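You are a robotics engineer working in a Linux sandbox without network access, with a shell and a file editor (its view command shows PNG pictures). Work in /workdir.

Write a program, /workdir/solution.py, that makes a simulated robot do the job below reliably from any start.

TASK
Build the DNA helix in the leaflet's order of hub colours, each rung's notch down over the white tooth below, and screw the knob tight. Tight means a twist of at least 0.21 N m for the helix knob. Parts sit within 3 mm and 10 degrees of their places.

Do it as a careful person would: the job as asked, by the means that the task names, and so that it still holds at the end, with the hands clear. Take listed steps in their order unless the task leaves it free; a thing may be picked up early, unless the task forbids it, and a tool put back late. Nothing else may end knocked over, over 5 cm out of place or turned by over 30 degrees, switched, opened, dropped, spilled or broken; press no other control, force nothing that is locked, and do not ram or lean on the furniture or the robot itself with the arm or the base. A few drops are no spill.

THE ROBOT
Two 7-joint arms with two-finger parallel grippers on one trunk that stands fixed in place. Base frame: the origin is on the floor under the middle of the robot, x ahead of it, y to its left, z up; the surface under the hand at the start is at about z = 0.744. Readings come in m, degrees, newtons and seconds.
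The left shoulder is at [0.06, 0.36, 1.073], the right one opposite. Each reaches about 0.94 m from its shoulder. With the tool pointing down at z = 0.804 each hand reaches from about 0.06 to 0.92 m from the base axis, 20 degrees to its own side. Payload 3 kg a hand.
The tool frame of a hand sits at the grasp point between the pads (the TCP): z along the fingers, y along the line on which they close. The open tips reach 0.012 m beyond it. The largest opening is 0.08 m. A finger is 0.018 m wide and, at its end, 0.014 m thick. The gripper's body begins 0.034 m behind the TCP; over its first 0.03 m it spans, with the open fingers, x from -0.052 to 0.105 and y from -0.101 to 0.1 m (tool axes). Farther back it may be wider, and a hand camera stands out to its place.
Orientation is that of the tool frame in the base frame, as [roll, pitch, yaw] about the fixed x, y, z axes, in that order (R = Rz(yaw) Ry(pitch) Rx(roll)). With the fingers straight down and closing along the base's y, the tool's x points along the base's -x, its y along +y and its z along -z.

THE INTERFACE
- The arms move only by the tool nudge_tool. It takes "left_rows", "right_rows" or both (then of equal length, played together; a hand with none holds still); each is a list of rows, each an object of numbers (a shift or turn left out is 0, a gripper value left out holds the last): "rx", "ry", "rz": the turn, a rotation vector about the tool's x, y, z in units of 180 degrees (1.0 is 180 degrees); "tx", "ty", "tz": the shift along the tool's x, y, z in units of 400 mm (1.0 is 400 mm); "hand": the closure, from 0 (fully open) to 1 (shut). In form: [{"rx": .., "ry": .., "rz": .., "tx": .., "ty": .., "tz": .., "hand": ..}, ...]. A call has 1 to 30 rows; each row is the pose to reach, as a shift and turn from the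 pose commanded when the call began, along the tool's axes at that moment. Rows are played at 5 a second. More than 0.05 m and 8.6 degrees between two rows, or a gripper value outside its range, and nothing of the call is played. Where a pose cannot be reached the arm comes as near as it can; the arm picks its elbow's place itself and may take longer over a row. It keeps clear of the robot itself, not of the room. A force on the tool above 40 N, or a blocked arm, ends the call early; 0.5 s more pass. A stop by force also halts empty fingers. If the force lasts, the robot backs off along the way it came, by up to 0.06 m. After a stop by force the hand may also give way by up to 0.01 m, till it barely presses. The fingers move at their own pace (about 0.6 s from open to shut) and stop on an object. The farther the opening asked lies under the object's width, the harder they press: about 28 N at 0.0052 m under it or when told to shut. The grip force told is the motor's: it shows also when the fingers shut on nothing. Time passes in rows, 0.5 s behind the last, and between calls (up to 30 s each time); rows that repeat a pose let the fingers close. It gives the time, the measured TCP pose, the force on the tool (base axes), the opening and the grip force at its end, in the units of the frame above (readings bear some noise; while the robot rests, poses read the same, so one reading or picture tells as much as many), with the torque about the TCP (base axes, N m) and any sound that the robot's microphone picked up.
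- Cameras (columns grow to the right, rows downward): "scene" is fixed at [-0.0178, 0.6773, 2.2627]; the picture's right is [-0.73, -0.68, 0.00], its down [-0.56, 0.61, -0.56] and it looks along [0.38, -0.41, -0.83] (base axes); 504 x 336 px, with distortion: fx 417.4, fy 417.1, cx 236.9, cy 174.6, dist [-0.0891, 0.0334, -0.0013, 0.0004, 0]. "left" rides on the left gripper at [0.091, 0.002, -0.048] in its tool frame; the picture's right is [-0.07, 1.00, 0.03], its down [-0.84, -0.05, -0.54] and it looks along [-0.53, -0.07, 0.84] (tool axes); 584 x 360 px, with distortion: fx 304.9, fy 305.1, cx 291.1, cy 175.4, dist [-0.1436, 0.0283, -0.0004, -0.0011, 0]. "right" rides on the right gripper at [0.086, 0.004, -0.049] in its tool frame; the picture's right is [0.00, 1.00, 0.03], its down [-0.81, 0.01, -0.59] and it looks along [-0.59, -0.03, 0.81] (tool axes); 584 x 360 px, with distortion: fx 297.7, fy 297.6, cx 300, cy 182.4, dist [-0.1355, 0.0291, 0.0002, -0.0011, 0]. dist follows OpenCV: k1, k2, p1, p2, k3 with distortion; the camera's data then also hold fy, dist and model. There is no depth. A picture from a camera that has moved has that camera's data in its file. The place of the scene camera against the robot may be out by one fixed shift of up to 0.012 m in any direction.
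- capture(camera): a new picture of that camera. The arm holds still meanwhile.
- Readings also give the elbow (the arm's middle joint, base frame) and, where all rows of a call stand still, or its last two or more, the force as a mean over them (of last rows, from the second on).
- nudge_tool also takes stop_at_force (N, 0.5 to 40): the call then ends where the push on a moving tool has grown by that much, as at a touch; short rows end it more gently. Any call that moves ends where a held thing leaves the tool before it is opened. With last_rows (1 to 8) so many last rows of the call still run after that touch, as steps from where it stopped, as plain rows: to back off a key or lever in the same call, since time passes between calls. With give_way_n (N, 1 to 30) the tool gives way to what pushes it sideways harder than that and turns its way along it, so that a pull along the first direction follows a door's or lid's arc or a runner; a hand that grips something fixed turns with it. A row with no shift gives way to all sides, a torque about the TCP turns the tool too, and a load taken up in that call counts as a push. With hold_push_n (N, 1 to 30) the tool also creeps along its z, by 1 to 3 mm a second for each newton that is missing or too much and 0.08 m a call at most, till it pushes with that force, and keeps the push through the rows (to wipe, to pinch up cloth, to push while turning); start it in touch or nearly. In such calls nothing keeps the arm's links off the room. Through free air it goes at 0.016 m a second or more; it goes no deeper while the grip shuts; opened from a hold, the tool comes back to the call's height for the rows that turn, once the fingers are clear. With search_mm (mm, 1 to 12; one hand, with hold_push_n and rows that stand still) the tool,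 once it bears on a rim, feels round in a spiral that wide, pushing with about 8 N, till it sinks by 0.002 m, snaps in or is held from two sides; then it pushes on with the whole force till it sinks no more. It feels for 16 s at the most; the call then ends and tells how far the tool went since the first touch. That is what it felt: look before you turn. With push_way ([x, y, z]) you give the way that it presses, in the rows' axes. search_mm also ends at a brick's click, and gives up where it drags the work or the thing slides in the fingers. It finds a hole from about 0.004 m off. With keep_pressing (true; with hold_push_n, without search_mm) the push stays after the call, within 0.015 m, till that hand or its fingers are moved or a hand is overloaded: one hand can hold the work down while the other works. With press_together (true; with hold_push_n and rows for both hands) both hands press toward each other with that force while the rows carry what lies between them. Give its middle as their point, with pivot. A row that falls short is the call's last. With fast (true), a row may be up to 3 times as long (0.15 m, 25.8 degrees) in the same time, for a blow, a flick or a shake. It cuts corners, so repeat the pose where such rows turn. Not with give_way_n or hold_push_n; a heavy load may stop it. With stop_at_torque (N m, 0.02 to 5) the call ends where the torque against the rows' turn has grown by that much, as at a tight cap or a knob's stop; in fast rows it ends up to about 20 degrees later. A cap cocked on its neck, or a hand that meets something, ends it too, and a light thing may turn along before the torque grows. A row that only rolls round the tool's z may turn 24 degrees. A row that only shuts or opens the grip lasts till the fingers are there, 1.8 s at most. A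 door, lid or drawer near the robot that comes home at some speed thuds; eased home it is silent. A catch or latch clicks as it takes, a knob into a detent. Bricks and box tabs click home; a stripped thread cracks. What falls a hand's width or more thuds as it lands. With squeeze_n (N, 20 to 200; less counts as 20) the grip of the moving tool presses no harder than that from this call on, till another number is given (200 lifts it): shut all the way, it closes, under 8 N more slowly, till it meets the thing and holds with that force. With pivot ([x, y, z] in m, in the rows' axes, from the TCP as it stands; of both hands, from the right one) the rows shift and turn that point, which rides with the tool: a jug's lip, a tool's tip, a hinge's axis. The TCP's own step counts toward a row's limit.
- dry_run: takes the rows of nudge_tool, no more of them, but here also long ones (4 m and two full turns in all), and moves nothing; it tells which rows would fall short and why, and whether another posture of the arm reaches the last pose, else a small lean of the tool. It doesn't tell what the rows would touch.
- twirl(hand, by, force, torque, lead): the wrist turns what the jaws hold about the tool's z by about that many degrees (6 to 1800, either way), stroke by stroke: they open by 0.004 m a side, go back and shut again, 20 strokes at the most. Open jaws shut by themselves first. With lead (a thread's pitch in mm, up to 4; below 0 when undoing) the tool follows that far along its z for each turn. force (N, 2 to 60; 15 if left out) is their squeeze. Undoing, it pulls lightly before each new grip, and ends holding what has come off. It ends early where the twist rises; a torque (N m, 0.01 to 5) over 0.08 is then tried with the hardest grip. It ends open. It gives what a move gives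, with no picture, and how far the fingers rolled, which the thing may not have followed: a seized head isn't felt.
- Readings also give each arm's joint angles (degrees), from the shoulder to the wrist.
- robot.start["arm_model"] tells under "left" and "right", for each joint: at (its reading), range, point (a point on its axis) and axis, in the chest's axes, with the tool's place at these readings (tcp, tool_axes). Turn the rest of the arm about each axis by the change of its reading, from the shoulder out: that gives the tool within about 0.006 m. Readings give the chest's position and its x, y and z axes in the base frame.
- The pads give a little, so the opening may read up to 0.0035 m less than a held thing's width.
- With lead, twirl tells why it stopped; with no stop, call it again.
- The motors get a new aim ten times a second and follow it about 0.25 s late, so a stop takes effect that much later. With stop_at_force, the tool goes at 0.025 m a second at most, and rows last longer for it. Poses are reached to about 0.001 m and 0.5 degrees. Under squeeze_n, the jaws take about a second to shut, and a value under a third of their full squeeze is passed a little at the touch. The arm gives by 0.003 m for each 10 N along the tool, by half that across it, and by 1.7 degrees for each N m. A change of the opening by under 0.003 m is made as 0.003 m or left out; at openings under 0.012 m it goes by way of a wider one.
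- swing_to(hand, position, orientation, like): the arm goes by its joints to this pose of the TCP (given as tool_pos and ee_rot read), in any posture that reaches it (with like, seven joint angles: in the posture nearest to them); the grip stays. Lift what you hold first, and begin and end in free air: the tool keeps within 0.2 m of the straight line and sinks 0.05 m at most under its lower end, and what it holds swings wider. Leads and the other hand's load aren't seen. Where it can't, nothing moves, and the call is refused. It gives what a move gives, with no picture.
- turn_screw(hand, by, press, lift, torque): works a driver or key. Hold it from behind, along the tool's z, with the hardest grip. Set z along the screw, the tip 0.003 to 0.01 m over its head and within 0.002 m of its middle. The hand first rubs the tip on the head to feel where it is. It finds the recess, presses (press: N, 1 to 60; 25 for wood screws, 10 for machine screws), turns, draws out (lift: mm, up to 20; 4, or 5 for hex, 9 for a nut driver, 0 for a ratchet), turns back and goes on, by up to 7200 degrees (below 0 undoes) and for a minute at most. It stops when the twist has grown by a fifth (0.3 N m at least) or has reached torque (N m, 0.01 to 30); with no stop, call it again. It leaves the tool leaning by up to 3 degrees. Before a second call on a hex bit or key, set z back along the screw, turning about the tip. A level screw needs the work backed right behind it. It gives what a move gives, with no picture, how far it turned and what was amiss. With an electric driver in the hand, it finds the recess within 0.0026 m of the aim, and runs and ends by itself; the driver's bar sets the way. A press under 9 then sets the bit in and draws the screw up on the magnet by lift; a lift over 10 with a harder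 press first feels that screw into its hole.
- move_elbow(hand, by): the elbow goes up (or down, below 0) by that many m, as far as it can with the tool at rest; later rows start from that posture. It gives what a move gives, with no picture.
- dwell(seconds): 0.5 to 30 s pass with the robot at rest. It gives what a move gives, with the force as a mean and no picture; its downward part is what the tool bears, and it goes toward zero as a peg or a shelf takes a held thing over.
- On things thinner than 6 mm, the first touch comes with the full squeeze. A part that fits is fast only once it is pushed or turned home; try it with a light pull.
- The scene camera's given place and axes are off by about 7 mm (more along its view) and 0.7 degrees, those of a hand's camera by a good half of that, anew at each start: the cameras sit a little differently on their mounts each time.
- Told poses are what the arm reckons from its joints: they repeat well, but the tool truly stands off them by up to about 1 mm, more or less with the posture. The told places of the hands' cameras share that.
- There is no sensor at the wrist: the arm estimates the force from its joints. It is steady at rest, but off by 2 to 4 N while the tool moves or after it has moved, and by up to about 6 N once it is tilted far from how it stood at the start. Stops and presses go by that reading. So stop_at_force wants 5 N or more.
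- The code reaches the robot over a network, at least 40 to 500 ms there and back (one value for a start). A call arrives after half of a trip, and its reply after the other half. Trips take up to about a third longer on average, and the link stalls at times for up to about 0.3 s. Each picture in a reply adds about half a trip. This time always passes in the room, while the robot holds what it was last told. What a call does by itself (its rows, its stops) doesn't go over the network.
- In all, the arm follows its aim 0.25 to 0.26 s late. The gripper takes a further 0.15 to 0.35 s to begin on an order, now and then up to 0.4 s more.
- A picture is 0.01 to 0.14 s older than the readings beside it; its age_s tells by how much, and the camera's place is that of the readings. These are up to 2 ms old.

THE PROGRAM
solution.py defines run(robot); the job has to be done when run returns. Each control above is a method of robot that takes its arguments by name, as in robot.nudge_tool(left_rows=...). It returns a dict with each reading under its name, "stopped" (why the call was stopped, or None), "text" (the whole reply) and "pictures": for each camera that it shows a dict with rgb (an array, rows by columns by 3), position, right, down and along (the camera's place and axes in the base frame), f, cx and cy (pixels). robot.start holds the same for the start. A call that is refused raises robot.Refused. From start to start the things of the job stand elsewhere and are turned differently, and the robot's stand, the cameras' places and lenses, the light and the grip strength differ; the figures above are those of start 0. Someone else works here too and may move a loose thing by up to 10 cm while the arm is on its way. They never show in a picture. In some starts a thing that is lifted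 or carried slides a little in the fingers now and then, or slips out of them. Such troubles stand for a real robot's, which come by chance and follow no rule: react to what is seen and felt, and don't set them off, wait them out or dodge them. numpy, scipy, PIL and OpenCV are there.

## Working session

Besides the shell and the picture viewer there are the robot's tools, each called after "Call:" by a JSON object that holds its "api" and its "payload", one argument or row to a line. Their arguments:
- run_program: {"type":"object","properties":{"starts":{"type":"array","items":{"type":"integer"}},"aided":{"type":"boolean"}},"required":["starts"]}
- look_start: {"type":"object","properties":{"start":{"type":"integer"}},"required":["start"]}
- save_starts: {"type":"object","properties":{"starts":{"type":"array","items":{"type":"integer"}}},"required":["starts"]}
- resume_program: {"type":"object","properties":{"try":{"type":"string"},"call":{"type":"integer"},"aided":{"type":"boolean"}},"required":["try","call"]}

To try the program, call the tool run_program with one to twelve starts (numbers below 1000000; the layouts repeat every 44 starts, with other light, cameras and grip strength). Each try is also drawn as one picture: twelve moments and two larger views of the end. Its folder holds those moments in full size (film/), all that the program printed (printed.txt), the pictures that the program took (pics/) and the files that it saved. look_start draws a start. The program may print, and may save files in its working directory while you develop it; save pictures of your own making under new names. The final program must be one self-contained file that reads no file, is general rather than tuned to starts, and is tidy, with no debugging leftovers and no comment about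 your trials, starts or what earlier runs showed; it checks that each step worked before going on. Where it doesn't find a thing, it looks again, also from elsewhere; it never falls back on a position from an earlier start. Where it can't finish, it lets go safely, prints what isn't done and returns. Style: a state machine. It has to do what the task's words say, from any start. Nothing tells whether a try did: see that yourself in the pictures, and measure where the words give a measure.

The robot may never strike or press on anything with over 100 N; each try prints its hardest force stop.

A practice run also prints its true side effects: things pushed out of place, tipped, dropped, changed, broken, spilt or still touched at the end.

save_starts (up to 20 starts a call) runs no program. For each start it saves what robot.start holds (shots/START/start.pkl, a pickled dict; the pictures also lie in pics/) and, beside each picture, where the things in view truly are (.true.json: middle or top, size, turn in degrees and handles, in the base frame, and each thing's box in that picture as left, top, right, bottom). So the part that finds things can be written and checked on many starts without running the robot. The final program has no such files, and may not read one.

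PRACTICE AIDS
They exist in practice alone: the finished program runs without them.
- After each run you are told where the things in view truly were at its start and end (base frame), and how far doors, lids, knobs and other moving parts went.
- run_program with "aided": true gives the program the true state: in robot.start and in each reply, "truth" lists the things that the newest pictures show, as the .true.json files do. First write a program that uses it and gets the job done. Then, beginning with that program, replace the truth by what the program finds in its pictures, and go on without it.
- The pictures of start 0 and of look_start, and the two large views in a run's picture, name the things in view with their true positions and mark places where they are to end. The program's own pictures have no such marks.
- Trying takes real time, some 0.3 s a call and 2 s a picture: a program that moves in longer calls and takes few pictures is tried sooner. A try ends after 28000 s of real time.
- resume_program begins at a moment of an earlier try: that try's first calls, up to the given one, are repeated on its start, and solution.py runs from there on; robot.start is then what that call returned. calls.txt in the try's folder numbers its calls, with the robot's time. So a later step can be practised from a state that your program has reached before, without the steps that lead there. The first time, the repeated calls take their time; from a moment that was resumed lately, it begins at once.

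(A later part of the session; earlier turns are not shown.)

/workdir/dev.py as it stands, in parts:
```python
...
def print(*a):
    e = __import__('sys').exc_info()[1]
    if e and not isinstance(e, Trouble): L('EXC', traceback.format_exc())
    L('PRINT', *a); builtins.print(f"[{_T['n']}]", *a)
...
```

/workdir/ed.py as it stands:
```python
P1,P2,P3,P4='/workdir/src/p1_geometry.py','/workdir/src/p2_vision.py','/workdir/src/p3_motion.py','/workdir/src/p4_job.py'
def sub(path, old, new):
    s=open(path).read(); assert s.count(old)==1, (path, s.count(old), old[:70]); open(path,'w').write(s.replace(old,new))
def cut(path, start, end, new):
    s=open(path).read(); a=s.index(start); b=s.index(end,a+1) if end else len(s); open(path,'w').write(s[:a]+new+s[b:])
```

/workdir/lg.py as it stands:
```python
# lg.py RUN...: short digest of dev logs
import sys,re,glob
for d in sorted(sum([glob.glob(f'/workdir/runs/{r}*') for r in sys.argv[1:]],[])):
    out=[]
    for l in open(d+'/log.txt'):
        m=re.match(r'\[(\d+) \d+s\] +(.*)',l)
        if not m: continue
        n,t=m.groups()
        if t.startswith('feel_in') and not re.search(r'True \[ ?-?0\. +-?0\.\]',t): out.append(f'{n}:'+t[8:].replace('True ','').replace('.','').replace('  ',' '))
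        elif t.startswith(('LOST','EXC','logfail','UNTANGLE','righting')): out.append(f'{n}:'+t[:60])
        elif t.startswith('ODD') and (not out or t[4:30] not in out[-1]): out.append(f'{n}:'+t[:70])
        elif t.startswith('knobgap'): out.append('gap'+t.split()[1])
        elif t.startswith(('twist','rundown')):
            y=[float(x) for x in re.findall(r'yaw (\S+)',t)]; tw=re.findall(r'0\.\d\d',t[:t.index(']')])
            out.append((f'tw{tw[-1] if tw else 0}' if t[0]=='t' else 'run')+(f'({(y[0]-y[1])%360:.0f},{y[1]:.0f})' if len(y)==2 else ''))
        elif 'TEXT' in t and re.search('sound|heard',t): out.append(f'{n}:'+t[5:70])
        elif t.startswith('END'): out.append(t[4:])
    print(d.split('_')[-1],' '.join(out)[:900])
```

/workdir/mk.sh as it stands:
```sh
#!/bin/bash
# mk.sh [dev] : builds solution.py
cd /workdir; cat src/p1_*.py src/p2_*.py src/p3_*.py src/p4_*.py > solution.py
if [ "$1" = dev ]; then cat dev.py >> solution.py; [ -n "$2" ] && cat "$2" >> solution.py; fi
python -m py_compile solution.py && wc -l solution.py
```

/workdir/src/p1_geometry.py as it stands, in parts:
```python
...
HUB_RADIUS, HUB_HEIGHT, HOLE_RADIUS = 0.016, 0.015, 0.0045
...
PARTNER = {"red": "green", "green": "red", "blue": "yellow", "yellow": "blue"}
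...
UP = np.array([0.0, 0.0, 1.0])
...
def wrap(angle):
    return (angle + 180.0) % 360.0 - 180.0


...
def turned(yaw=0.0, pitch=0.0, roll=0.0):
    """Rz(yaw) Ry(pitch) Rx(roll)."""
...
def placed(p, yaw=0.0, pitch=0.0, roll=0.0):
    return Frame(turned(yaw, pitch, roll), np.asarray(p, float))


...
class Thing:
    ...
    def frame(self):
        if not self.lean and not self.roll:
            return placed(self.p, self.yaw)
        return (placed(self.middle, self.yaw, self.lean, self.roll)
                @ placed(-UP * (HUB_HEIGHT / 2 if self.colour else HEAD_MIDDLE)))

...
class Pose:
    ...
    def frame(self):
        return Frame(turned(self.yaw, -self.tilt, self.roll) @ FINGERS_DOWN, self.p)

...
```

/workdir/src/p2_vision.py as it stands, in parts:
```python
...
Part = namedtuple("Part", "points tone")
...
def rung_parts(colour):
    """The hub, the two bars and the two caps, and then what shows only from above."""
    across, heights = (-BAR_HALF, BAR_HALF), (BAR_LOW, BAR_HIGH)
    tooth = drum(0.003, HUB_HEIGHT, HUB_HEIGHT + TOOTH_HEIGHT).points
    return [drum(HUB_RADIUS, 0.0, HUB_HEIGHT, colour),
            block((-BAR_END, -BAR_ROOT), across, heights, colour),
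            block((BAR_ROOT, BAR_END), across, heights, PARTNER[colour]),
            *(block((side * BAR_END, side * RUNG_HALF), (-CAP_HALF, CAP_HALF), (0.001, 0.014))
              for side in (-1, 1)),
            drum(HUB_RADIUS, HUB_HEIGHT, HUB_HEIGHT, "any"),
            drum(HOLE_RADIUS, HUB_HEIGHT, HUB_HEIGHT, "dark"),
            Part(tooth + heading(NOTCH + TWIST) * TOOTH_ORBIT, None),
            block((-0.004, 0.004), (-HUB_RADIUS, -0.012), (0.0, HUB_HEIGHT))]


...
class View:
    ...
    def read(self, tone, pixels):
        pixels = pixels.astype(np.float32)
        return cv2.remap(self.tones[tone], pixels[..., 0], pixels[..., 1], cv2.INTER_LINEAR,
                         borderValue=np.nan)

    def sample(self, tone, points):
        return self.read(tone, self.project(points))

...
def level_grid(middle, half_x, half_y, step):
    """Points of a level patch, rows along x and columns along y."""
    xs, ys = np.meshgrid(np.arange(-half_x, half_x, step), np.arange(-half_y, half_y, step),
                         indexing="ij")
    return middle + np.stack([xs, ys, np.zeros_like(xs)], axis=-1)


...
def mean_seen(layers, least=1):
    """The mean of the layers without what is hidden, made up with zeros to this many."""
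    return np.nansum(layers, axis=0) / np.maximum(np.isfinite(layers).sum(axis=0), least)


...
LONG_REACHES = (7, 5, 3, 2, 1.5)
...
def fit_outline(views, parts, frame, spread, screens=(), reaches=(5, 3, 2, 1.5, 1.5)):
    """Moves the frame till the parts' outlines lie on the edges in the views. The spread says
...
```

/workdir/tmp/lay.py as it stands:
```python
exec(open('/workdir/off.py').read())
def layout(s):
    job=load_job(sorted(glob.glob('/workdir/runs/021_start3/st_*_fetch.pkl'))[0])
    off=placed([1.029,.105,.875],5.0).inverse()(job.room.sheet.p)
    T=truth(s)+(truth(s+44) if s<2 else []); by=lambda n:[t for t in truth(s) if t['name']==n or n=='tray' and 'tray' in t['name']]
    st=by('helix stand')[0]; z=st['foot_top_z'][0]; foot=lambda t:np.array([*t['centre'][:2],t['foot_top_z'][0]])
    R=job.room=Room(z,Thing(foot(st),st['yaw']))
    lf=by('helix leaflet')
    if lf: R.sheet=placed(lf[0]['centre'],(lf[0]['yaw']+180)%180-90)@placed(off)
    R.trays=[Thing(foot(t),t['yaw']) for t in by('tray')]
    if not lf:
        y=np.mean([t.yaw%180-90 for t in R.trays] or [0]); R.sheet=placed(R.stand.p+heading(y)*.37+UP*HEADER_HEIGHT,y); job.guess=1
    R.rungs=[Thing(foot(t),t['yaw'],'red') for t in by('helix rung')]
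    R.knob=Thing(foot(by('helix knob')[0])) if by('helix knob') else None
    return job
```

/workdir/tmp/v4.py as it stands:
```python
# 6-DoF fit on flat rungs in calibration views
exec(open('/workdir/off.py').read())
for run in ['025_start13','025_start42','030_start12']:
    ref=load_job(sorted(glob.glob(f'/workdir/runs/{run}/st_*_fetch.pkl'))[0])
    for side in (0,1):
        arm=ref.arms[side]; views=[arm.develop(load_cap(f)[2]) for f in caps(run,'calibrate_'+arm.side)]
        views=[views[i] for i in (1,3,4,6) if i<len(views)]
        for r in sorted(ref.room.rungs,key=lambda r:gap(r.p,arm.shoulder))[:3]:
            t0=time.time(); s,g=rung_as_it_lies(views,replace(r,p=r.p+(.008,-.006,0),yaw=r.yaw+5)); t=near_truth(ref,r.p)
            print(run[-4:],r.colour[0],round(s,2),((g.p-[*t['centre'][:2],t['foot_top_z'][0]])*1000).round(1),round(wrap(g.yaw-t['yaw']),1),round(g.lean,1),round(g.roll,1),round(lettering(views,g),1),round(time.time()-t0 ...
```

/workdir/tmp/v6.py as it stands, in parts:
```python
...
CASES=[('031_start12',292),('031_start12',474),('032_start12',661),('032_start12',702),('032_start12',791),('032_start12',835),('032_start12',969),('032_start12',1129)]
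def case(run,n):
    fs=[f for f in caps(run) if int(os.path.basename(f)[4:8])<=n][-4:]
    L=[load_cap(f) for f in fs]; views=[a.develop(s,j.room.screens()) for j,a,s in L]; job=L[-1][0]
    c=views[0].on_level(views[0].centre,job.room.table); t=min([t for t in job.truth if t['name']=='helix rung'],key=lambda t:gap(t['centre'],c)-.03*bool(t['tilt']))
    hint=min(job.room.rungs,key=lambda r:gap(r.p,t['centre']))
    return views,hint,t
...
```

View /workdir/tmp/odd2.png

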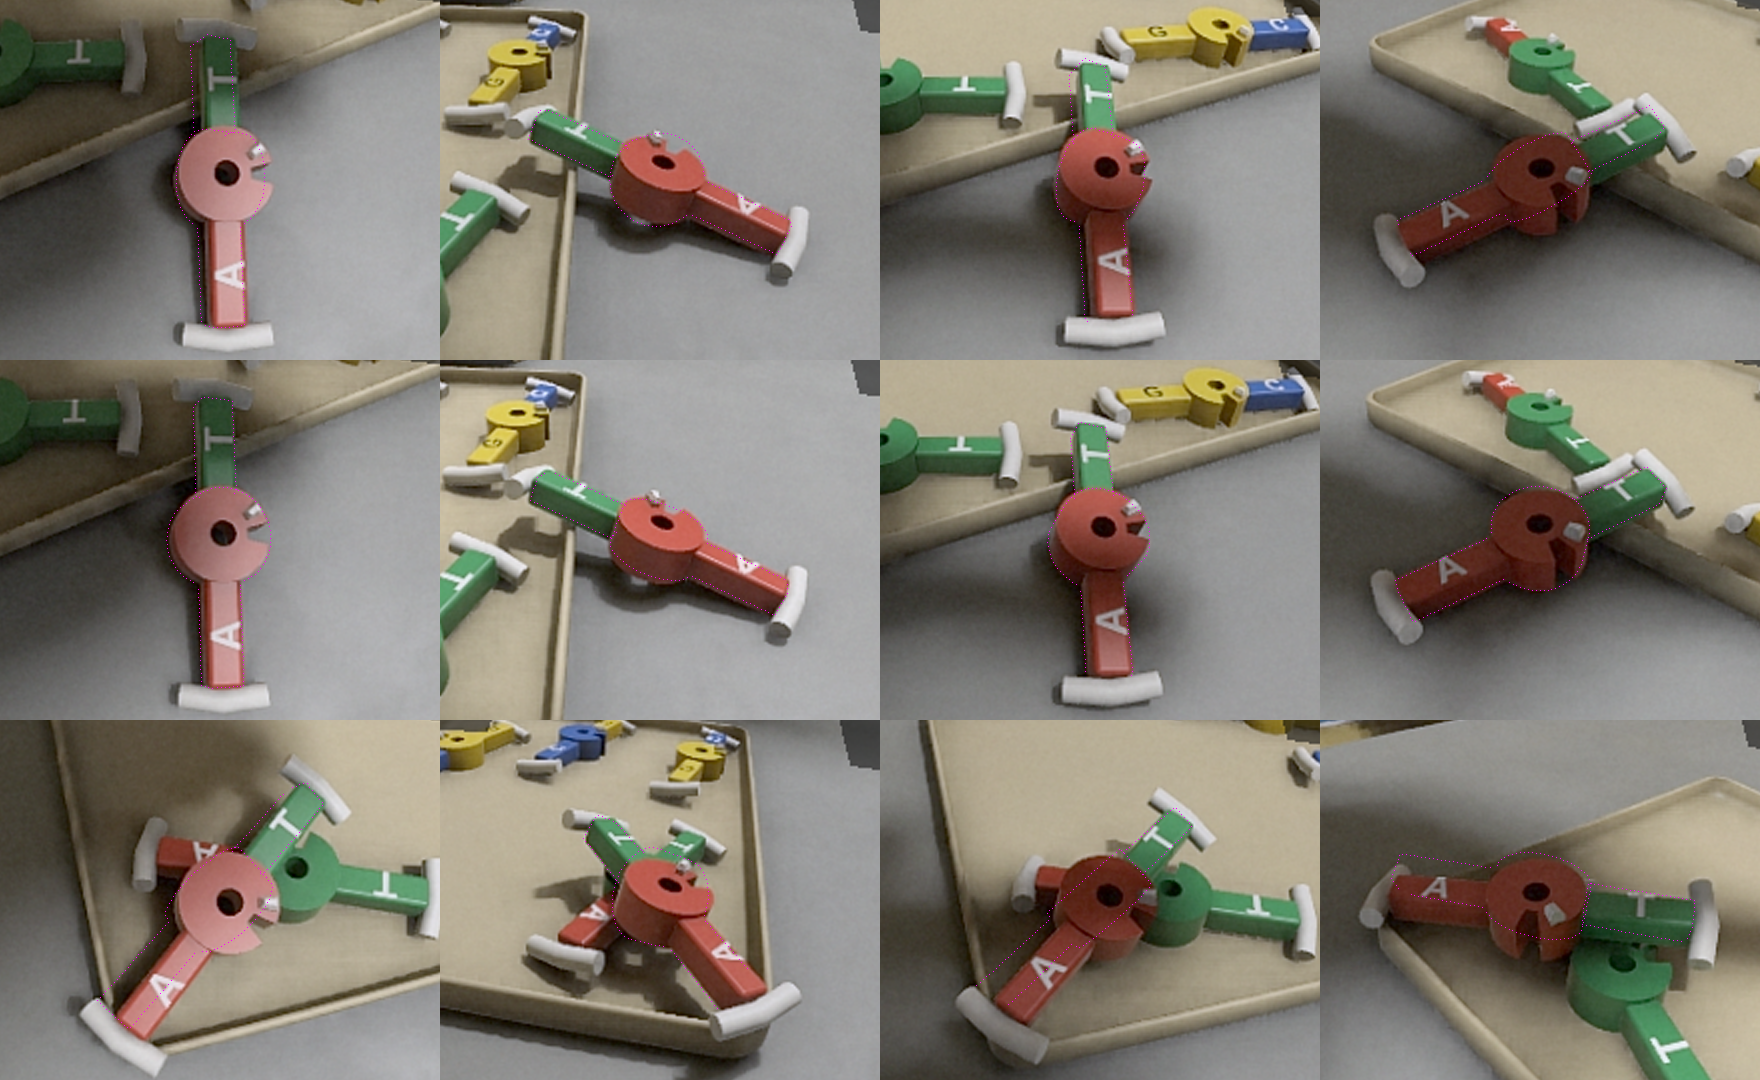

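```bash
cd /workdir && cat > tmp/v7.py <<'EOF'
__name__='x'
exec(open('/workdir/tmp/v6.py').read())
for run,n in CASES:
    views,hint,t=case(run,n)
    middles = np.array([level_grid(hint.middle + UP * rise, 0.018, 0.018, 0.003)
                        for rise in np.arange(0.0, 0.025, 0.004)]).reshape(-1, 1, 3)
    spine, best = np.linspace(0.017, 0.047, 8)[:, None], (-1.0,)
    for yaw, lean in product(hint.yaw + np.arange(-12, 13, 4), np.arange(-25, 26, 5)):
        along = turned(yaw, lean)[:, 0]
        score = mean_seen([np.minimum(view.sample(tone, middles + along * stretch), 0.9).T
                           for view in views
                           for tone, stretch in ((hint.colour, -spine), (hint.colour, spine - 0.032),
                                                 (PARTNER[hint.colour], spine))]).mean(axis=0)
        best = max(best, (score.max(), yaw, lean, np.argmax(score)))
    _, yaw, lean, index = best; p=middles[index,0]
    print(n,'tilt',t['tilt'],'start',((p-t['centre'])*1000).round(1),round(wrap(yaw-t['yaw']),1),lean)
    solids = [Part(part.points - UP * HUB_HEIGHT / 2, part.tone) for part in rung_parts(hint.colour)[:5]]
    for it in range(3):
        fits=[fit_outline(views, solids, placed(p, yaw, lean, roll),(0.003, 0.003, 0.003, 15.0, 4.0, 4.0),reaches=LONG_REACHES if it==0 else (5,3,2,1.5,1.5)) for roll in range(-60, 91, 30)]
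        print('   ',' | '.join(f"{f.support:.2f} r{Rotation.from_matrix(f.frame.R).as_euler('ZYX',degrees=True)[2]:.0f} l{Rotation.from_matrix(f.frame.R).as_euler('ZYX',degrees=True)[1]:.0f}" for f in fits))
        f=max(fits,key=lambda f:f.support); p=f.frame.p; yaw,lean,_=Rotation.from_matrix(f.frame.R).as_euler('ZYX',degrees=True)
EOF
python tmp/v7.py
```

```text
292 tilt 171 start [ 5.3 -0.7  3.8] -0.5 -5
    0.62 r-74 l-4 | 0.56 r-17 l-4 | 0.72 r-0 l-4 | 0.70 r13 l-4 | 0.64 r71 l-6 | 0.65 r82 l-5
    0.62 r-76 l-4 | 0.63 r-13 l-4 | 0.71 r-1 l-4 | 0.70 r12 l-4 | 0.67 r67 l-4 | 0.68 r93 l-4
    0.62 r-76 l-4 | 0.63 r-13 l-4 | 0.70 r-1 l-4 | 0.69 r12 l-4 | 0.67 r67 l-4 | 0.68 r93 l-4
474 tilt 38 start [-3.2 -0.2  2.8] -3.2 0
    0.54 r-64 l0 | 0.54 r-35 l-3 | 0.57 r-32 l-3 | 0.46 r31 l-1 | 0.46 r55 l-2 | 0.48 r87 l-1
    0.51 r-62 l-0 | 0.55 r-35 l-3 | 0.53 r-28 l-3 | 0.47 r30 l-1 | 0.46 r53 l-4 | 0.42 r80 l-2
    0.53 r-62 l-1 | 0.56 r-35 l-3 | 0.56 r-29 l-4 | 0.48 r31 l-1 | 0.47 r53 l-4 | 0.42 r81 l-2
661 tilt 12 start [2.4 3.7 1.8] -0.1 -10
    0.52 r-63 l-11 | 0.54 r-21 l-12 | 0.64 r2 l-12 | 0.62 r4 l-12 | 0.56 r55 l-11 | 0.42 r95 l-10
    0.54 r-77 l-12 | 0.56 r-19 l-12 | 0.64 r2 l-12 | 0.62 r5 l-12 | 0.53 r57 l-11 | 0.48 r97 l-11
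    0.55 r-78 l-12 | 0.55 r-19 l-12 | 0.64 r2 l-12 | 0.64 r5 l-12 | 0.56 r55 l-11 | 0.48 r97 l-11
702 tilt 12 start [-0.4  3.9  1.8] -0.3 -10
    0.51 r-65 l-11 | 0.48 r-30 l-11 | 0.60 r10 l-11 | 0.62 r12 l-11 | 0.57 r56 l-11 | 0.45 r92 l-13
    0.51 r-65 l-11 | 0.56 r-19 l-12 | 0.65 r3 l-12 | 0.65 r15 l-12 | 0.57 r56 l-11 | 0.50 r98 l-10
    0.52 r-78 l-12 | 0.56 r-19 l-12 | 0.65 r3 l-12 | 0.63 r14 l-12 | 0.56 r56 l-11 | 0.51 r98 l-10
791 tilt 171 start [-3.8  2.5  3.8] 0.3 -5
    0.34 r-66 l-3 | 0.74 r7 l-5 | 0.75 r9 l-4 | 0.73 r17 l-5 | 0.60 r73 l-6 | 0.59 r79 l-5
    0.62 r-67 l-4 | 0.69 r1 l-4 | 0.75 r9 l-5 | 0.72 r17 l-5 | 0.59 r73 l-6 | 0.62 r86 l-4
    0.62 r-67 l-4 | 0.69 r2 l-4 | 0.75 r9 l-5 | 0.73 r17 l-5 | 0.59 r73 l-6 | 0.62 r86 l-4
835 tilt 171 start [ 2.7 -0.8  7.8] -1.8 -5
    0.69 r-61 l-3 | 0.50 r-29 l-4 | 0.75 r10 l-3 | 0.72 r17 l-4 | 0.55 r50 l-4 | 0.64 r107 l-4
    0.70 r-61 l-3 | 0.56 r-29 l-5 | 0.74 r10 l-3 | 0.75 r14 l-3 | 0.47 r60 l-5 | 0.64 r107 l-4
    0.69 r-61 l-3 | 0.56 r-29 l-5 | 0.74 r10 l-3 | 0.75 r14 l-3 | 0.47 r61 l-4 | 0.63 r107 l-4
969 tilt 11 start [4.2 1.9 3.8] -1.6 -5
    0.52 r-62 l-5 | 0.41 r-25 l-5 | 0.57 r7 l-6 | 0.60 r13 l-5 | 0.36 r61 l-7 | 0.30 r94 l0
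    0.51 r-63 l-5 | 0.49 r-9 l-6 | 0.59 r13 l-5 | 0.62 r18 l-5 | 0.49 r71 l-5 | 0.53 r88 l-5
    0.51 r-63 l-5 | 0.47 r-9 l-6 | 0.59 r13 l-5 | 0.62 r19 l-4 | 0.50 r72 l-5 | 0.53 r88 l-5
1129 tilt 12 start [ 7.   0.5 -3.2] 2.6 -15
    0.48 r-54 l-12 | 0.64 r-4 l-12 | 0.64 r-3 l-12 | 0.55 r2 l-12 | 0.49 r60 l-13 | 0.53 r77 l-11
    0.49 r-51 l-11 | 0.63 r-5 l-12 | 0.61 r-2 l-12 | 0.54 r12 l-10 | 0.50 r65 l-12 | 0.44 r85 l-11
    0.48 r-51 l-11 | 0.60 r-7 l-12 | 0.60 r-2 l-12 | 0.47 r23 l-10 | 0.52 r68 l-12 | 0.43 r86 l-11
```

```bash
cd /workdir && sed -i 's/rung_parts(hint.colour)\[:5\]\]/rung_parts(hint.colour)[:7]]/; s/for it in range(3)/for it in range(2)/' tmp/v7.py && python tmp/v7.py
```

```text
292 tilt 171 start [ 5.3 -0.7  3.8] -0.5 -5
    0.43 r-64 l-3 | 0.50 r-26 l-4 | 0.69 r10 l-5 | 0.68 r10 l-6 | 0.46 r51 l-6 | 0.45 r84 l-9
    0.51 r-70 l-4 | 0.54 r-15 l-4 | 0.72 r10 l-3 | 0.72 r10 l-3 | 0.52 r63 l-6 | 0.58 r84 l-4
474 tilt 38 start [-3.2 -0.2  2.8] -3.2 0
    0.46 r-60 l-0 | 0.56 r-36 l-1 | 0.42 r-5 l-2 | 0.44 r28 l-1 | 0.44 r55 l-3 | 0.42 r77 l-3
    0.46 r-62 l-1 | 0.57 r-36 l-1 | 0.36 r-6 l-4 | 0.44 r30 l-1 | 0.42 r52 l-3 | 0.37 r83 l-4
661 tilt 12 start [2.4 3.7 1.8] -0.1 -10
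    0.46 r-61 l-11 | 0.44 r-31 l-11 | 0.68 r2 l-12 | 0.68 r2 l-12 | 0.49 r55 l-11 | 0.39 r89 l-10
    0.41 r-62 l-13 | 0.50 r-21 l-12 | 0.68 r2 l-12 | 0.64 r4 l-11 | 0.48 r56 l-11 | 0.44 r89 l-11
702 tilt 12 start [-0.4  3.9  1.8] -0.3 -10
    0.45 r-62 l-11 | 0.44 r-33 l-11 | 0.66 r4 l-11 | 0.66 r4 l-11 | 0.50 r55 l-11 | 0.37 r89 l-9
    0.44 r-63 l-11 | 0.49 r-21 l-12 | 0.69 r2 l-12 | 0.58 r16 l-11 | 0.48 r55 l-11 | 0.44 r91 l-11
791 tilt 171 start [-3.8  2.5  3.8] 0.3 -5
    0.25 r-56 l-5 | 0.73 r8 l-5 | 0.75 r9 l-5 | 0.66 r18 l-5 | 0.51 r70 l-5 | 0.49 r83 l-4
    0.50 r-67 l-4 | 0.46 r-15 l-4 | 0.75 r9 l-5 | 0.66 r17 l-5 | 0.50 r70 l-6 | 0.51 r86 l-4
835 tilt 171 start [ 2.7 -0.8  7.8] -1.8 -5
    0.51 r-47 l-3 | 0.46 r-28 l-4 | 0.74 r6 l-3 | 0.62 r18 l-4 | 0.41 r58 l-5 | 0.52 r96 l-4
    0.57 r-65 l-3 | 0.51 r-37 l-3 | 0.73 r6 l-3 | 0.66 r13 l-3 | 0.31 r59 l-5 | 0.51 r95 l-4
969 tilt 11 start [4.2 1.9 3.8] -1.6 -5
    0.34 r-61 l-4 | 0.32 r-36 l-5 | 0.41 r2 l-5 | 0.64 r12 l-5 | 0.26 r53 l-5 | 0.30 r87 l1
    0.44 r-64 l-5 | 0.41 r-18 l-7 | 0.63 r12 l-5 | 0.65 r13 l-5 | 0.40 r66 l-5 | 0.47 r85 l-6
1129 tilt 12 start [ 7.   0.5 -3.2] 2.6 -15
    0.40 r-63 l-12 | 0.44 r-16 l-12 | 0.65 r2 l-11 | 0.38 r24 l-14 | 0.45 r65 l-12 | 0.46 r81 l-10
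    0.43 r-57 l-11 | 0.44 r-22 l-11 | 0.66 r2 l-11 | 0.48 r21 l-11 | 0.47 r64 l-12 | 0.39 r86 l-11
```

```bash
cd /workdir && python - <<'EOF'
import sys; sys.path.insert(0,'/workdir')
from ed import *
sub(P2,'''              for part in rung_parts(hint.colour)[:5]]
    fit = max((fit_outline(views, solids, placed(middles[index, 0], yaw, lean, roll),
                           (0.003, 0.003, 0.003, 15.0, 4.0, 4.0)) for roll in range(-60, 91, 30)),
              key=lambda fit: fit.support)
''','''              for part in rung_parts(hint.colour)[:-2]]
    spread = (0.003, 0.003, 0.003, 15.0, 4.0, 4.0)
    fits = [fit_outline(views, parts, placed(middles[index, 0], yaw, lean, roll), spread,
                        reaches=LONG_REACHES) for roll in range(-80, 81, 20)]
    fit = fit_outline(views, parts, max(fits, key=lambda fit: fit.support).frame, spread)
''')
sub(P2,'''    solids = [Part(part.points - UP * HUB_HEIGHT / 2, part.tone)
              for part''','''    parts = [Part(part.points - UP * HUB_HEIGHT / 2, part.tone)
             for part''')
sub(P2,'"""The hub, the two bars and the two caps, and then what shows only from above."""','"""The hub, the two bars, the two caps, the hub\'s top face and hole, the tooth and the notch."""')
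EOF
python tmp/v6.py; python tmp/v4.py
```

```text
292 red sup 0.71 d [0.7 0.5 2.4] yaw 0.7 lean -2.8 roll -170.4 tilt 171 hint d [-1. -1. -0.] 0 1.0
474 red sup 0.56 d [-0.4 -0.5 -1.3] yaw -0.4 lean -1.3 roll -36.3 tilt 38 hint d [ 3. -0. -9.] 1 0.9
661 red sup 0.68 d [ 0.8 -0.5 -1.3] yaw 0.7 lean -11.7 roll 1.8 tilt 12 hint d [  2.  10. -10.] 12 0.9
702 red sup 0.69 d [ 0.9 -0.5 -1. ] yaw 0.9 lean -11.8 roll 2.2 tilt 12 hint d [  3.  10. -10.] 12 0.9
791 red sup 0.75 d [0.9 0.  2.5] yaw -0.1 lean -5.2 roll -170.8 tilt 171 hint d [ 2. -0. -0.] 0 0.9
835 red sup 0.73 d [ 1.7 -0.   2.1] yaw -0.8 lean -3.4 roll -173.8 tilt 171 hint d [ 3. -1. -0.] -2 0.9
969 red sup 0.64 d [ 0.9  0.2 -0.7] yaw -0.2 lean -4.9 roll 12.3 tilt 11 hint d [  7.   8. -16.] 2 0.9
1129 red sup 0.66 d [ 0.3 -0.2 -1.6] yaw -0.6 lean -11.4 roll 2.1 tilt 12 hint d [  1.  -5. -11.] -5 0.9
rt13 y 0.76 [ 0.6  0.4 -0.6] 0.0 -0.5 2.3 3.3 0.9
rt13 r 0.75 [ 0.4  0.8 -0.1] 0.5 0.1 -1.2 3.5 0.9
rt13 r 0.83 [ 0.8  0.1 -0.4] 0.8 0.4 1.4 3.1 0.9
rt13 g 0.62 [-0.3 -0.5 -0.5] 0.1 0.3 -1.1 3.0 0.9
rt13 y 0.76 [-0.3 -0.6 -0.8] 0.0 0.2 -2.8 2.9 0.9
rt13 y 0.81 [ 0.1 -0.4 -0.5] -0.4 0.2 -1.3 1.5 0.9
rt42 r 0.69 [ 0.3  1.1 -1.1] 1.1 1.4 0.2 4.2 0.9
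rt42 g 0.66 [-0.1  0.8 -0.5] -0.3 -0.1 -2.7 2.9 0.9
rt42 y 0.7 [-0.2  0.5 -0.5] -0.5 -0.1 -2.5 1.9 0.9
rt42 b 0.69 [-0.1 -0.3 -0.4] -0.3 0.7 -2.3 3.7 0.9
rt42 y 0.79 [ 0.1  0.4 -0.7] -0.1 -0.6 1.6 2.7 0.9
rt42 g 0.7 [-0.6 -0.5 -0.1] -0.1 -0.3 -1.4 3.6 0.9
rt12 g 0.67 [ 1.1  1.1 -0.3] 0.4 -0.7 -4.7 4.5 0.9
rt12 y 0.73 [0.4 0.8 0.4] -0.1 0.8 -1.3 1.2 0.9
rt12 r 0.76 [ 0.9  0.8 -0.2] -0.4 1.0 -2.3 2.9 0.9
rt12 r 0.74 [0.2 0.4 0.7] -0.1 -0.1 -0.7 4.1 0.9
rt12 g 0.67 [ 0.2 -0.1 -0.2] 0.5 0.5 -2.4 3.0 0.9
rt12 y 0.71 [ 0.1 -0.4  0.3] -1.0 0.4 -2.0 2.5 0.9
```

```bash
cd /workdir && cat tmp/f2.py; (timeout 560 python tmp/f2.py 0 > tmp/f2_0.txt 2>&1 &) ; timeout 560 python tmp/f2.py 1 > tmp/f2_1.txt 2>&1; sleep 5; cat tmp/f2_0.txt tmp/f2_1.txt | cut -c1-150
```

```text
exec(open('/workdir/tmp/lay.py').read())
for s in range(int(sys.argv[1]),44,2):
    try: job=layout(s)
    except IndexError: print(s,'nostand'); continue
    R=job.room; out=[]; t0=time.time()
    costs=[]
    pl=job.placings(job.place_of(0)); pk=job.placings(job.place_of(10))
    for level in range(11):
        g=job.place_of(level); p=job.placings(g)
        out.append('%s%.1f'%(p[0][0].side[0],min(job.placing_cost(*p[0],w) for w in g.turnings())) if p else 'NONE')
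        if level<10: R.stack.append(g)
    R.stack.pop()
    for th in R.rungs+[R.knob]*bool(R.knob):
        q=pl if th.colour else pk; plan=job.plan_fetch(th,q,R) if q else None; costs.append('NONE' if plan is None else '%.0f'%plan.cost)
    print(s,'guess'*hasattr(job,'guess'),max(out,key=lambda o:o[1:]),out[-1],'|',*costs)
0 guess l1.1 l1.1 | 0 -1 0 0 0 0 0 0 -1 0 0
2 guess l1.0 l1.0 | 0 0 0 21 1 0 0 0 0 0 0
4 guess l1.0 l1.0 | 0 1 4 0 0 0 0 0 0 0 0
6 guess r1.2 r1.2 | 1 0 0 0 3 0 0 0 0 0 0
8  l1.0 l1.0 | 0 0 -1 0 0 0 0 -1 -1 0 -1
10 guess l1.0 l1.0 | 1 0 0 -1 0 0 0 0 0 0 -1
12 guess r1.2 r1.2 | 0 0 0 0 0 0 0 0 0 0 1
14  l1.0 l1.0 | 0 0 -1 0 0 0 0 0 -1 0 -1
16 guess r1.5 r1.2 | 0 0 0 0 0 0 0 0 0 0 -1
18 guess l1.0 l1.0 | 0 0 0 0 -1 0 0 -1 0 0 -1
20 guess l1.0 l1.0 | 0 0 0 -1 -1 0 0 -1 -1 0 -1
22 guess r1.2 r1.2 | 0 0 0 0 0 1 0 0 -1 0 0
24 guess r2.2 r1.3 | 0 0 0 0 0 1 0 0 0 0 -1
26 guess l1.0 l1.0 | 0 0 0 0 0 0 0 0 0 0 -1
28  l1.0 l1.0 | 0 0 1 0 -1 0 0 0 0 0 -1
30 guess l1.0 l1.0 | 0 -1 -1 0 1 0 1 -1 0 0 0
32 guess l1.2 l1.1 | 0 0 0 0 4 4 0 0 0 0 1
34  l1.0 l1.0 | 0 -1 0 -1 -1 0 1 0 1 0 -1
36 guess l1.0 l1.0 | 0 0 0 0 0 0 0 -1 0 0 -1
38 guess l1.0 l1.0 | 0 0 0 0 0 0 0 0 0 0 -1
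40  l1.0 l1.0 | 0 0 -1 -1 0 1 0 0 -1 0 -1
42 guess r1.2 r1.2 | 0 0 0 0 0 -1 0 0 0 0 1
1  r1.4 r1.4 | 0 0 0 3 0 0 0 0 0 0 -1
3 guess l1.0 l1.0 | 0 0 0 0 0 0 0 3 0 0 1
5 guess l1.0 l1.0 | 0 0 0 0 0 -1 0 0 0 0 -1
7  r1.0 l1.0 | -1 0 0 0 0 1 0 0 0 0 1
9  l1.4 r1.2 | 0 0 0 0 0 0 0 0 0 0 -1
11 guess l1.0 l1.0 | 1 0 0 0 0 0 0 0 0 1 -1
13 guess r1.2 r1.2 | 0 3 0 0 -1 0 0 0 -1 0 0
15  l1.0 l1.0 | -1 -1 0 0 0 0 0 0 0 0 -1
17 guess r1.2 r1.2 | 0 0 1 0 0 1 0 0 0 -1 -1
19 guess r1.0 l1.0 | -1 0 0 0 -1 0 2 1 0 0 1
21 guess l1.0 l1.0 | 0 -1 0 0 0 1 0 0 0 -1 -1
23 guess l1.0 l1.0 | 20 0 1 1 0 0 -1 0 0 0 -1
25 guess l1.0 l1.0 | 0 0 0 0 0 0 1 NONE 0 0 1
27 guess r1.9 r1.2 | 0 -1 -1 0 0 1 0 0 0 1 0
29 guess r1.2 r1.2 | 0 0 0 0 -1 0 0 0 0 0 0
31  l1.0 l1.0 | 0 0 0 0 0 0 0 0 0 0 -1
33 guess l1.2 l1.0 | 0 2 0 0 -1 -1 -1 0 0 0 0
35 guess l1.1 l1.0 | 0 -1 0 2 0 0 0 0 0 0 1
37  l1.0 l1.0 | 0 0 -1 0 0 -1 0 0 0 0 -1
39 guess l1.0 l1.0 | 1 0 0 0 0 0 -1 0 0 0 -1
41 guess l1.0 l1.0 | 0 0 0 -1 0 0 0 0 0 -1 -1
43 guess r1.2 r1.2 | 0 0 0 0 0 0 0 0 0 0 -1
```

```bash
cd /workdir && ./mk.sh dev
```

```text
2382 solution.py
```

Call:
{"api": "run_program", "payload": {
  "starts": [113,95,23],
  "aided": true
}}

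```text
start 113: the program ran to its end; ended at 1994 s after 1053 calls; force stops 0; side effects: none; picture: runs/033_start113/film.png
truly, at the start (base frame, m): helix stand middle [0.683, -0.043, 0.844], turned 119.0 degrees; helix rung middle [0.783, -0.184, 0.762], turned 102.0 degrees; helix rung middle [0.701, -0.193, 0.762], turned 111.0 degrees; helix rung middle [0.844, -0.33, 0.762], turned 122.0 degrees; helix rung middle [0.775, -0.331, 0.762], turned 134.0 degrees; helix rung middle [0.727, 0.317, 0.762], turned -132.0 degrees; helix rung middle [0.734, 0.169, 0.762], turned -67.0 degrees; helix rung middle [0.793, 0.182, 0.762], turned -75.0 degrees; helix rung middle [0.842, -0.128, 0.762], turned -67.0 degrees; helix rung middle [0.643, 0.147, 0.762], turned -78.0 degrees; helix rung middle [0.648, 0.319, 0.762], turned -125.0 degrees; helix knob middle [0.911, -0.275, 0.763], turned 30.0 degrees; left rung tray middle [0.717, 0.24, 0.757], turned -85.0 degrees; right rung tray middle [0.808, -0.245, 0.757], turned -67.0 degrees
truly, at the end (base frame, m): helix stand middle [0.684, -0.043, 0.844], turned 119.0 degrees; helix rung middle [0.684, -0.043, 0.784], turned 123.0 degrees; helix rung middle [0.684, -0.042, 0.889], turned 15.0 degrees; helix rung middle [0.684, -0.042, 0.874], turned -21.0 degrees; helix rung middle [0.684, -0.043, 0.919], turned 87.0 degrees; helix rung middle [0.684, -0.043, 0.844], turned -92.0 degrees; helix rung middle [0.684, -0.042, 0.859], turned -57.0 degrees; helix rung middle [0.684, -0.042, 0.814], turned -163.0 degrees; helix rung middle [0.684, -0.043, 0.799], turned 160.0 degrees; helix rung middle [0.684, -0.042, 0.904], turned 51.0 degrees; helix rung middle [0.684, -0.043, 0.829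], turned -129.0 degrees; helix knob middle [0.684, -0.043, 0.935], turned 81.0 degrees
[87] The leaflet's order: red, blue, green, yellow, yellow, red, green, blue, red, yellow
[1053] The helix is built, and the knob took a twist of 0.37 N m.
calls 1053 clock 1993.5

start 95: the program ran to its end; ended at 2211 s after 1207 calls; force stops 0; side effects: none; picture: runs/033_start95/film.png
truly, at the start (base frame, m): helix stand middle [0.694, 0.013, 0.837], turned 101.0 degrees; helix rung middle [0.675, 0.372, 0.755], turned 88.0 degrees; helix rung middle [0.624, 0.208, 0.755], turned 105.0 degrees; helix rung middle [0.74, -0.175, 0.755], turned -85.0 degrees; helix rung middle [0.673, -0.317, 0.755], turned 94.0 degrees; helix rung middle [0.806, -0.168, 0.755], turned 90.0 degrees; helix rung middle [0.777, 0.223, 0.755], turned -84.0 degrees; helix rung middle [0.777, -0.304, 0.755], turned 74.0 degrees; helix rung middle [0.691, 0.217, 0.755], turned -91.0 degrees; helix rung middle [0.678, -0.156, 0.755], turned 106.0 degrees; helix rung middle [0.616, 0.356, 0.755], turned -85.0 degrees; helix knob middle [0.901, -0.293, 0.752], turned -49.0 degrees; right rung tray middle [0.751, -0.244, 0.75], turned -87.0 degrees; left rung tray middle [0.686, 0.28, 0.75], turned -81.0 degrees
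truly, at the end (base frame, m): helix stand middle [0.695, 0.013, 0.837], turned 100.0 degrees; helix rung middle [0.694, 0.013, 0.852], turned -83.0 degrees; helix rung middle [0.695, 0.013, 0.792], turned 134.0 degrees; helix rung middle [0.694, 0.013, 0.807], turned 170.0 degrees; helix rung middle [0.695, 0.012, 0.912], turned 61.0 degrees; helix rung middle [0.695, 0.012, 0.837], turned -119.0 degrees; helix rung middle [0.695, 0.013, 0.897], turned 26.0 degrees; helix rung middle [0.695, 0.012, 0.867], turned -46.0 degrees; helix rung middle [0.694, 0.012, 0.882], turned -11.0 degrees; helix rung middle [0.695, 0.013, 0.777], turned 98.0 degrees; helix rung middle [0.695, 0.012, 0.822], turned -154.0 degrees; helix knob middle [0.695, 0.013, 0.928], turned -44.0 degrees
[87] The leaflet's order: red, blue, green, yellow, yellow, red, green, blue, red, yellow
[252] FETCH: the green rung did not come into the hand
[425] FETCH: the left arm was stopped: stopped in row 6 (left hand): the held thing left the tool; the commanded pose is now the measured one
[525] ALIGN: the left arm was stopped: stopped in row 5 (left hand): the held thing left the tool; the commanded pose is now the measured one
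[1207] The helix is built, and the knob took a twist of 0.37 N m.
calls 1207 clock 2211.2

start 23: the program ran to its end; ended at 2131 s after 1182 calls; force stops 0; side effects: none; picture: runs/033_start23/film.png
truly, at the start (base frame, m): helix stand middle [0.734, 0.061, 0.838], turned -75.0 degrees; helix rung middle [0.633, 0.29, 0.756], turned -106.0 degrees; helix rung middle [0.699, 0.414, 0.756], turned 71.0 degrees; helix rung middle [0.651, -0.245, 0.756], turned -93.0 degrees; helix rung middle [0.737, -0.144, 0.756], turned -79.0 degrees; helix rung middle [0.594, -0.096, 0.756], turned 69.0 degrees; helix rung middle [0.586, -0.239, 0.756], turned 67.0 degrees; helix rung middle [0.77, 0.42, 0.756], turned 80.0 degrees; helix rung middle [0.786, 0.244, 0.756], turned -91.0 degrees; helix rung middle [0.699, 0.261, 0.756], turned -86.0 degrees; helix rung middle [0.669, -0.118, 0.756], turned -96.0 degrees; helix knob middle [0.773, -0.354, 0.753], turned 109.0 degrees; left rung tray middle [0.74, 0.335, 0.75], turned -106.0 degrees; right rung tray middle [0.656, -0.192, 0.75], turned -100.0 degrees
truly, at the end (base frame, m): 
[87] The leaflet's order: red, blue, green, yellow, yellow, red, green, blue, red, yellow
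[238] FETCH: the left arm was stopped: stopped in row 6 (left hand): the held thing left the tool; the commanded pose is now the measured one
[324] FETCH: the left arm was stopped: stopped in row 4 (left hand): the held thing left the tool; the commanded pose is now the measured one
[1182] The helix is built, and the knob took a twist of 0.36 N m.
calls 1182 clock 2131.1
```

View /workdir/runs/033_start23/film.png

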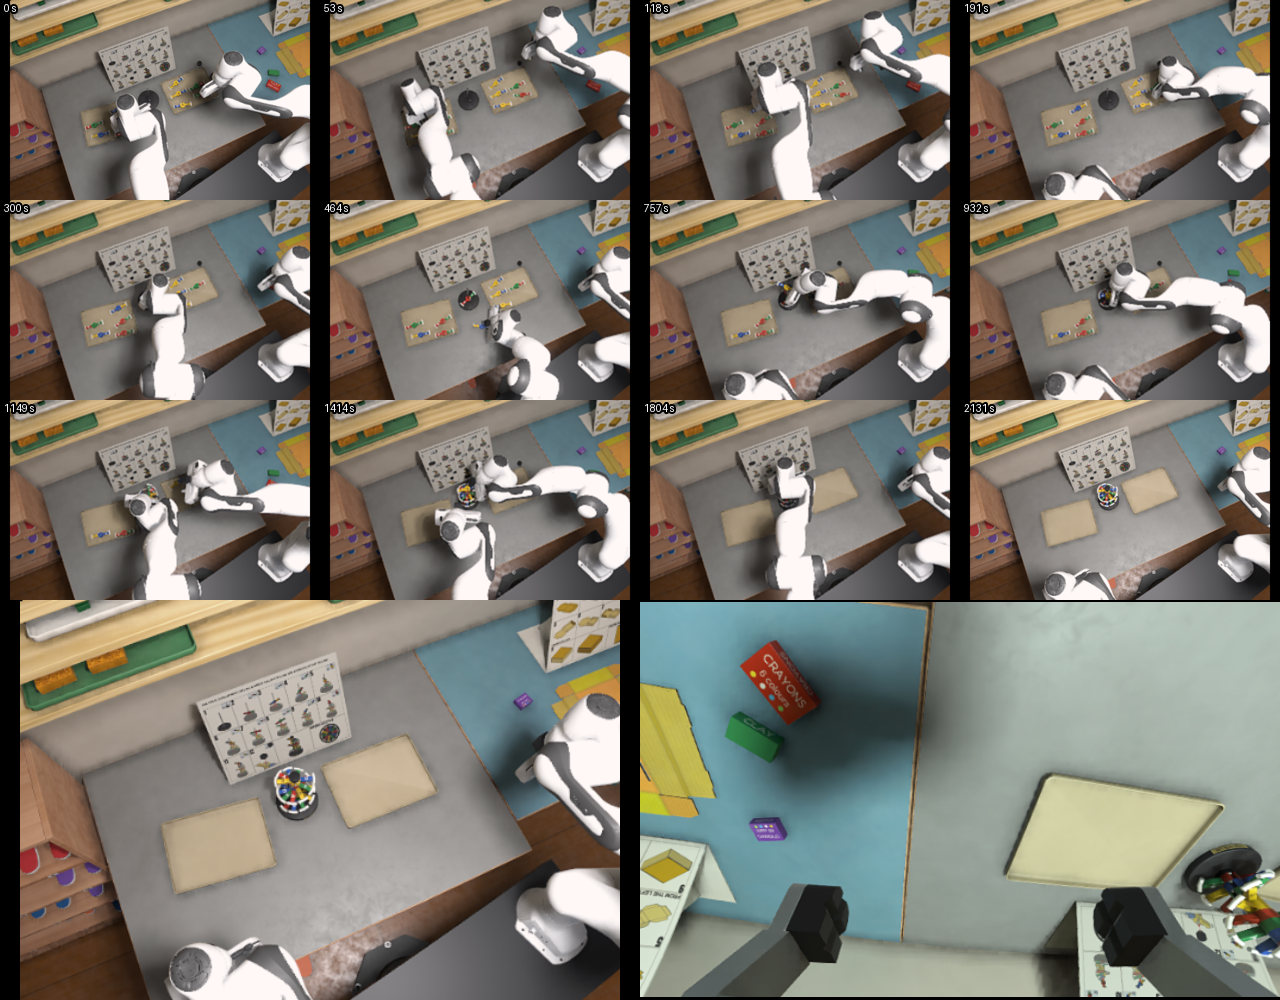

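```bash
cd /workdir; python lg.py 033; ls runs/033_start23 | grep -v -E '^(cap|st)_'; ls runs/033_start23/film; ls runs/033_start23/pics | tail -5
```

```text
start113 377:11 [-0 1] 828:33 [-1 0] gap6.9 run(126,119) gap-0.57 tw0.04(6,119) 964:UNTANGLE right gap-0.83 tw0.37(322,119) gap-1.0 cpu 56
start23 238:LOST blue rung 0.0 324:LOST green rung 0.0 gap6.79 run(5,-75) gap-0.36 943:UNTANGLE right tw0.14(245,-75) gap-0.5 tw0.22(147,-76) gap-1.04 1118:UNTANGLE right tw0.36(140,-76) gap-0.88 cpu 65
start95 425:LOST yellow rung 0.0 525:LOST yellow rung 0.0 gap7.49 run(234,101) gap-0.1 1143:UNTANGLE right tw0.37(216,100) gap-0.4 cpu 86
calls.txt
film
film.png
log.txt
pics
printed.txt
solution.py
00_0s.png
01_53s.png
02_118s.png
03_191s.png
04_300s.png
05_464s.png
06_757s.png
07_932s.png
08_1149s.png
09_1414s.png
10_1804s.png
11_2131s.png
990_left.png
993_left.json
993_left.png
999_right.json
999_right.png
```

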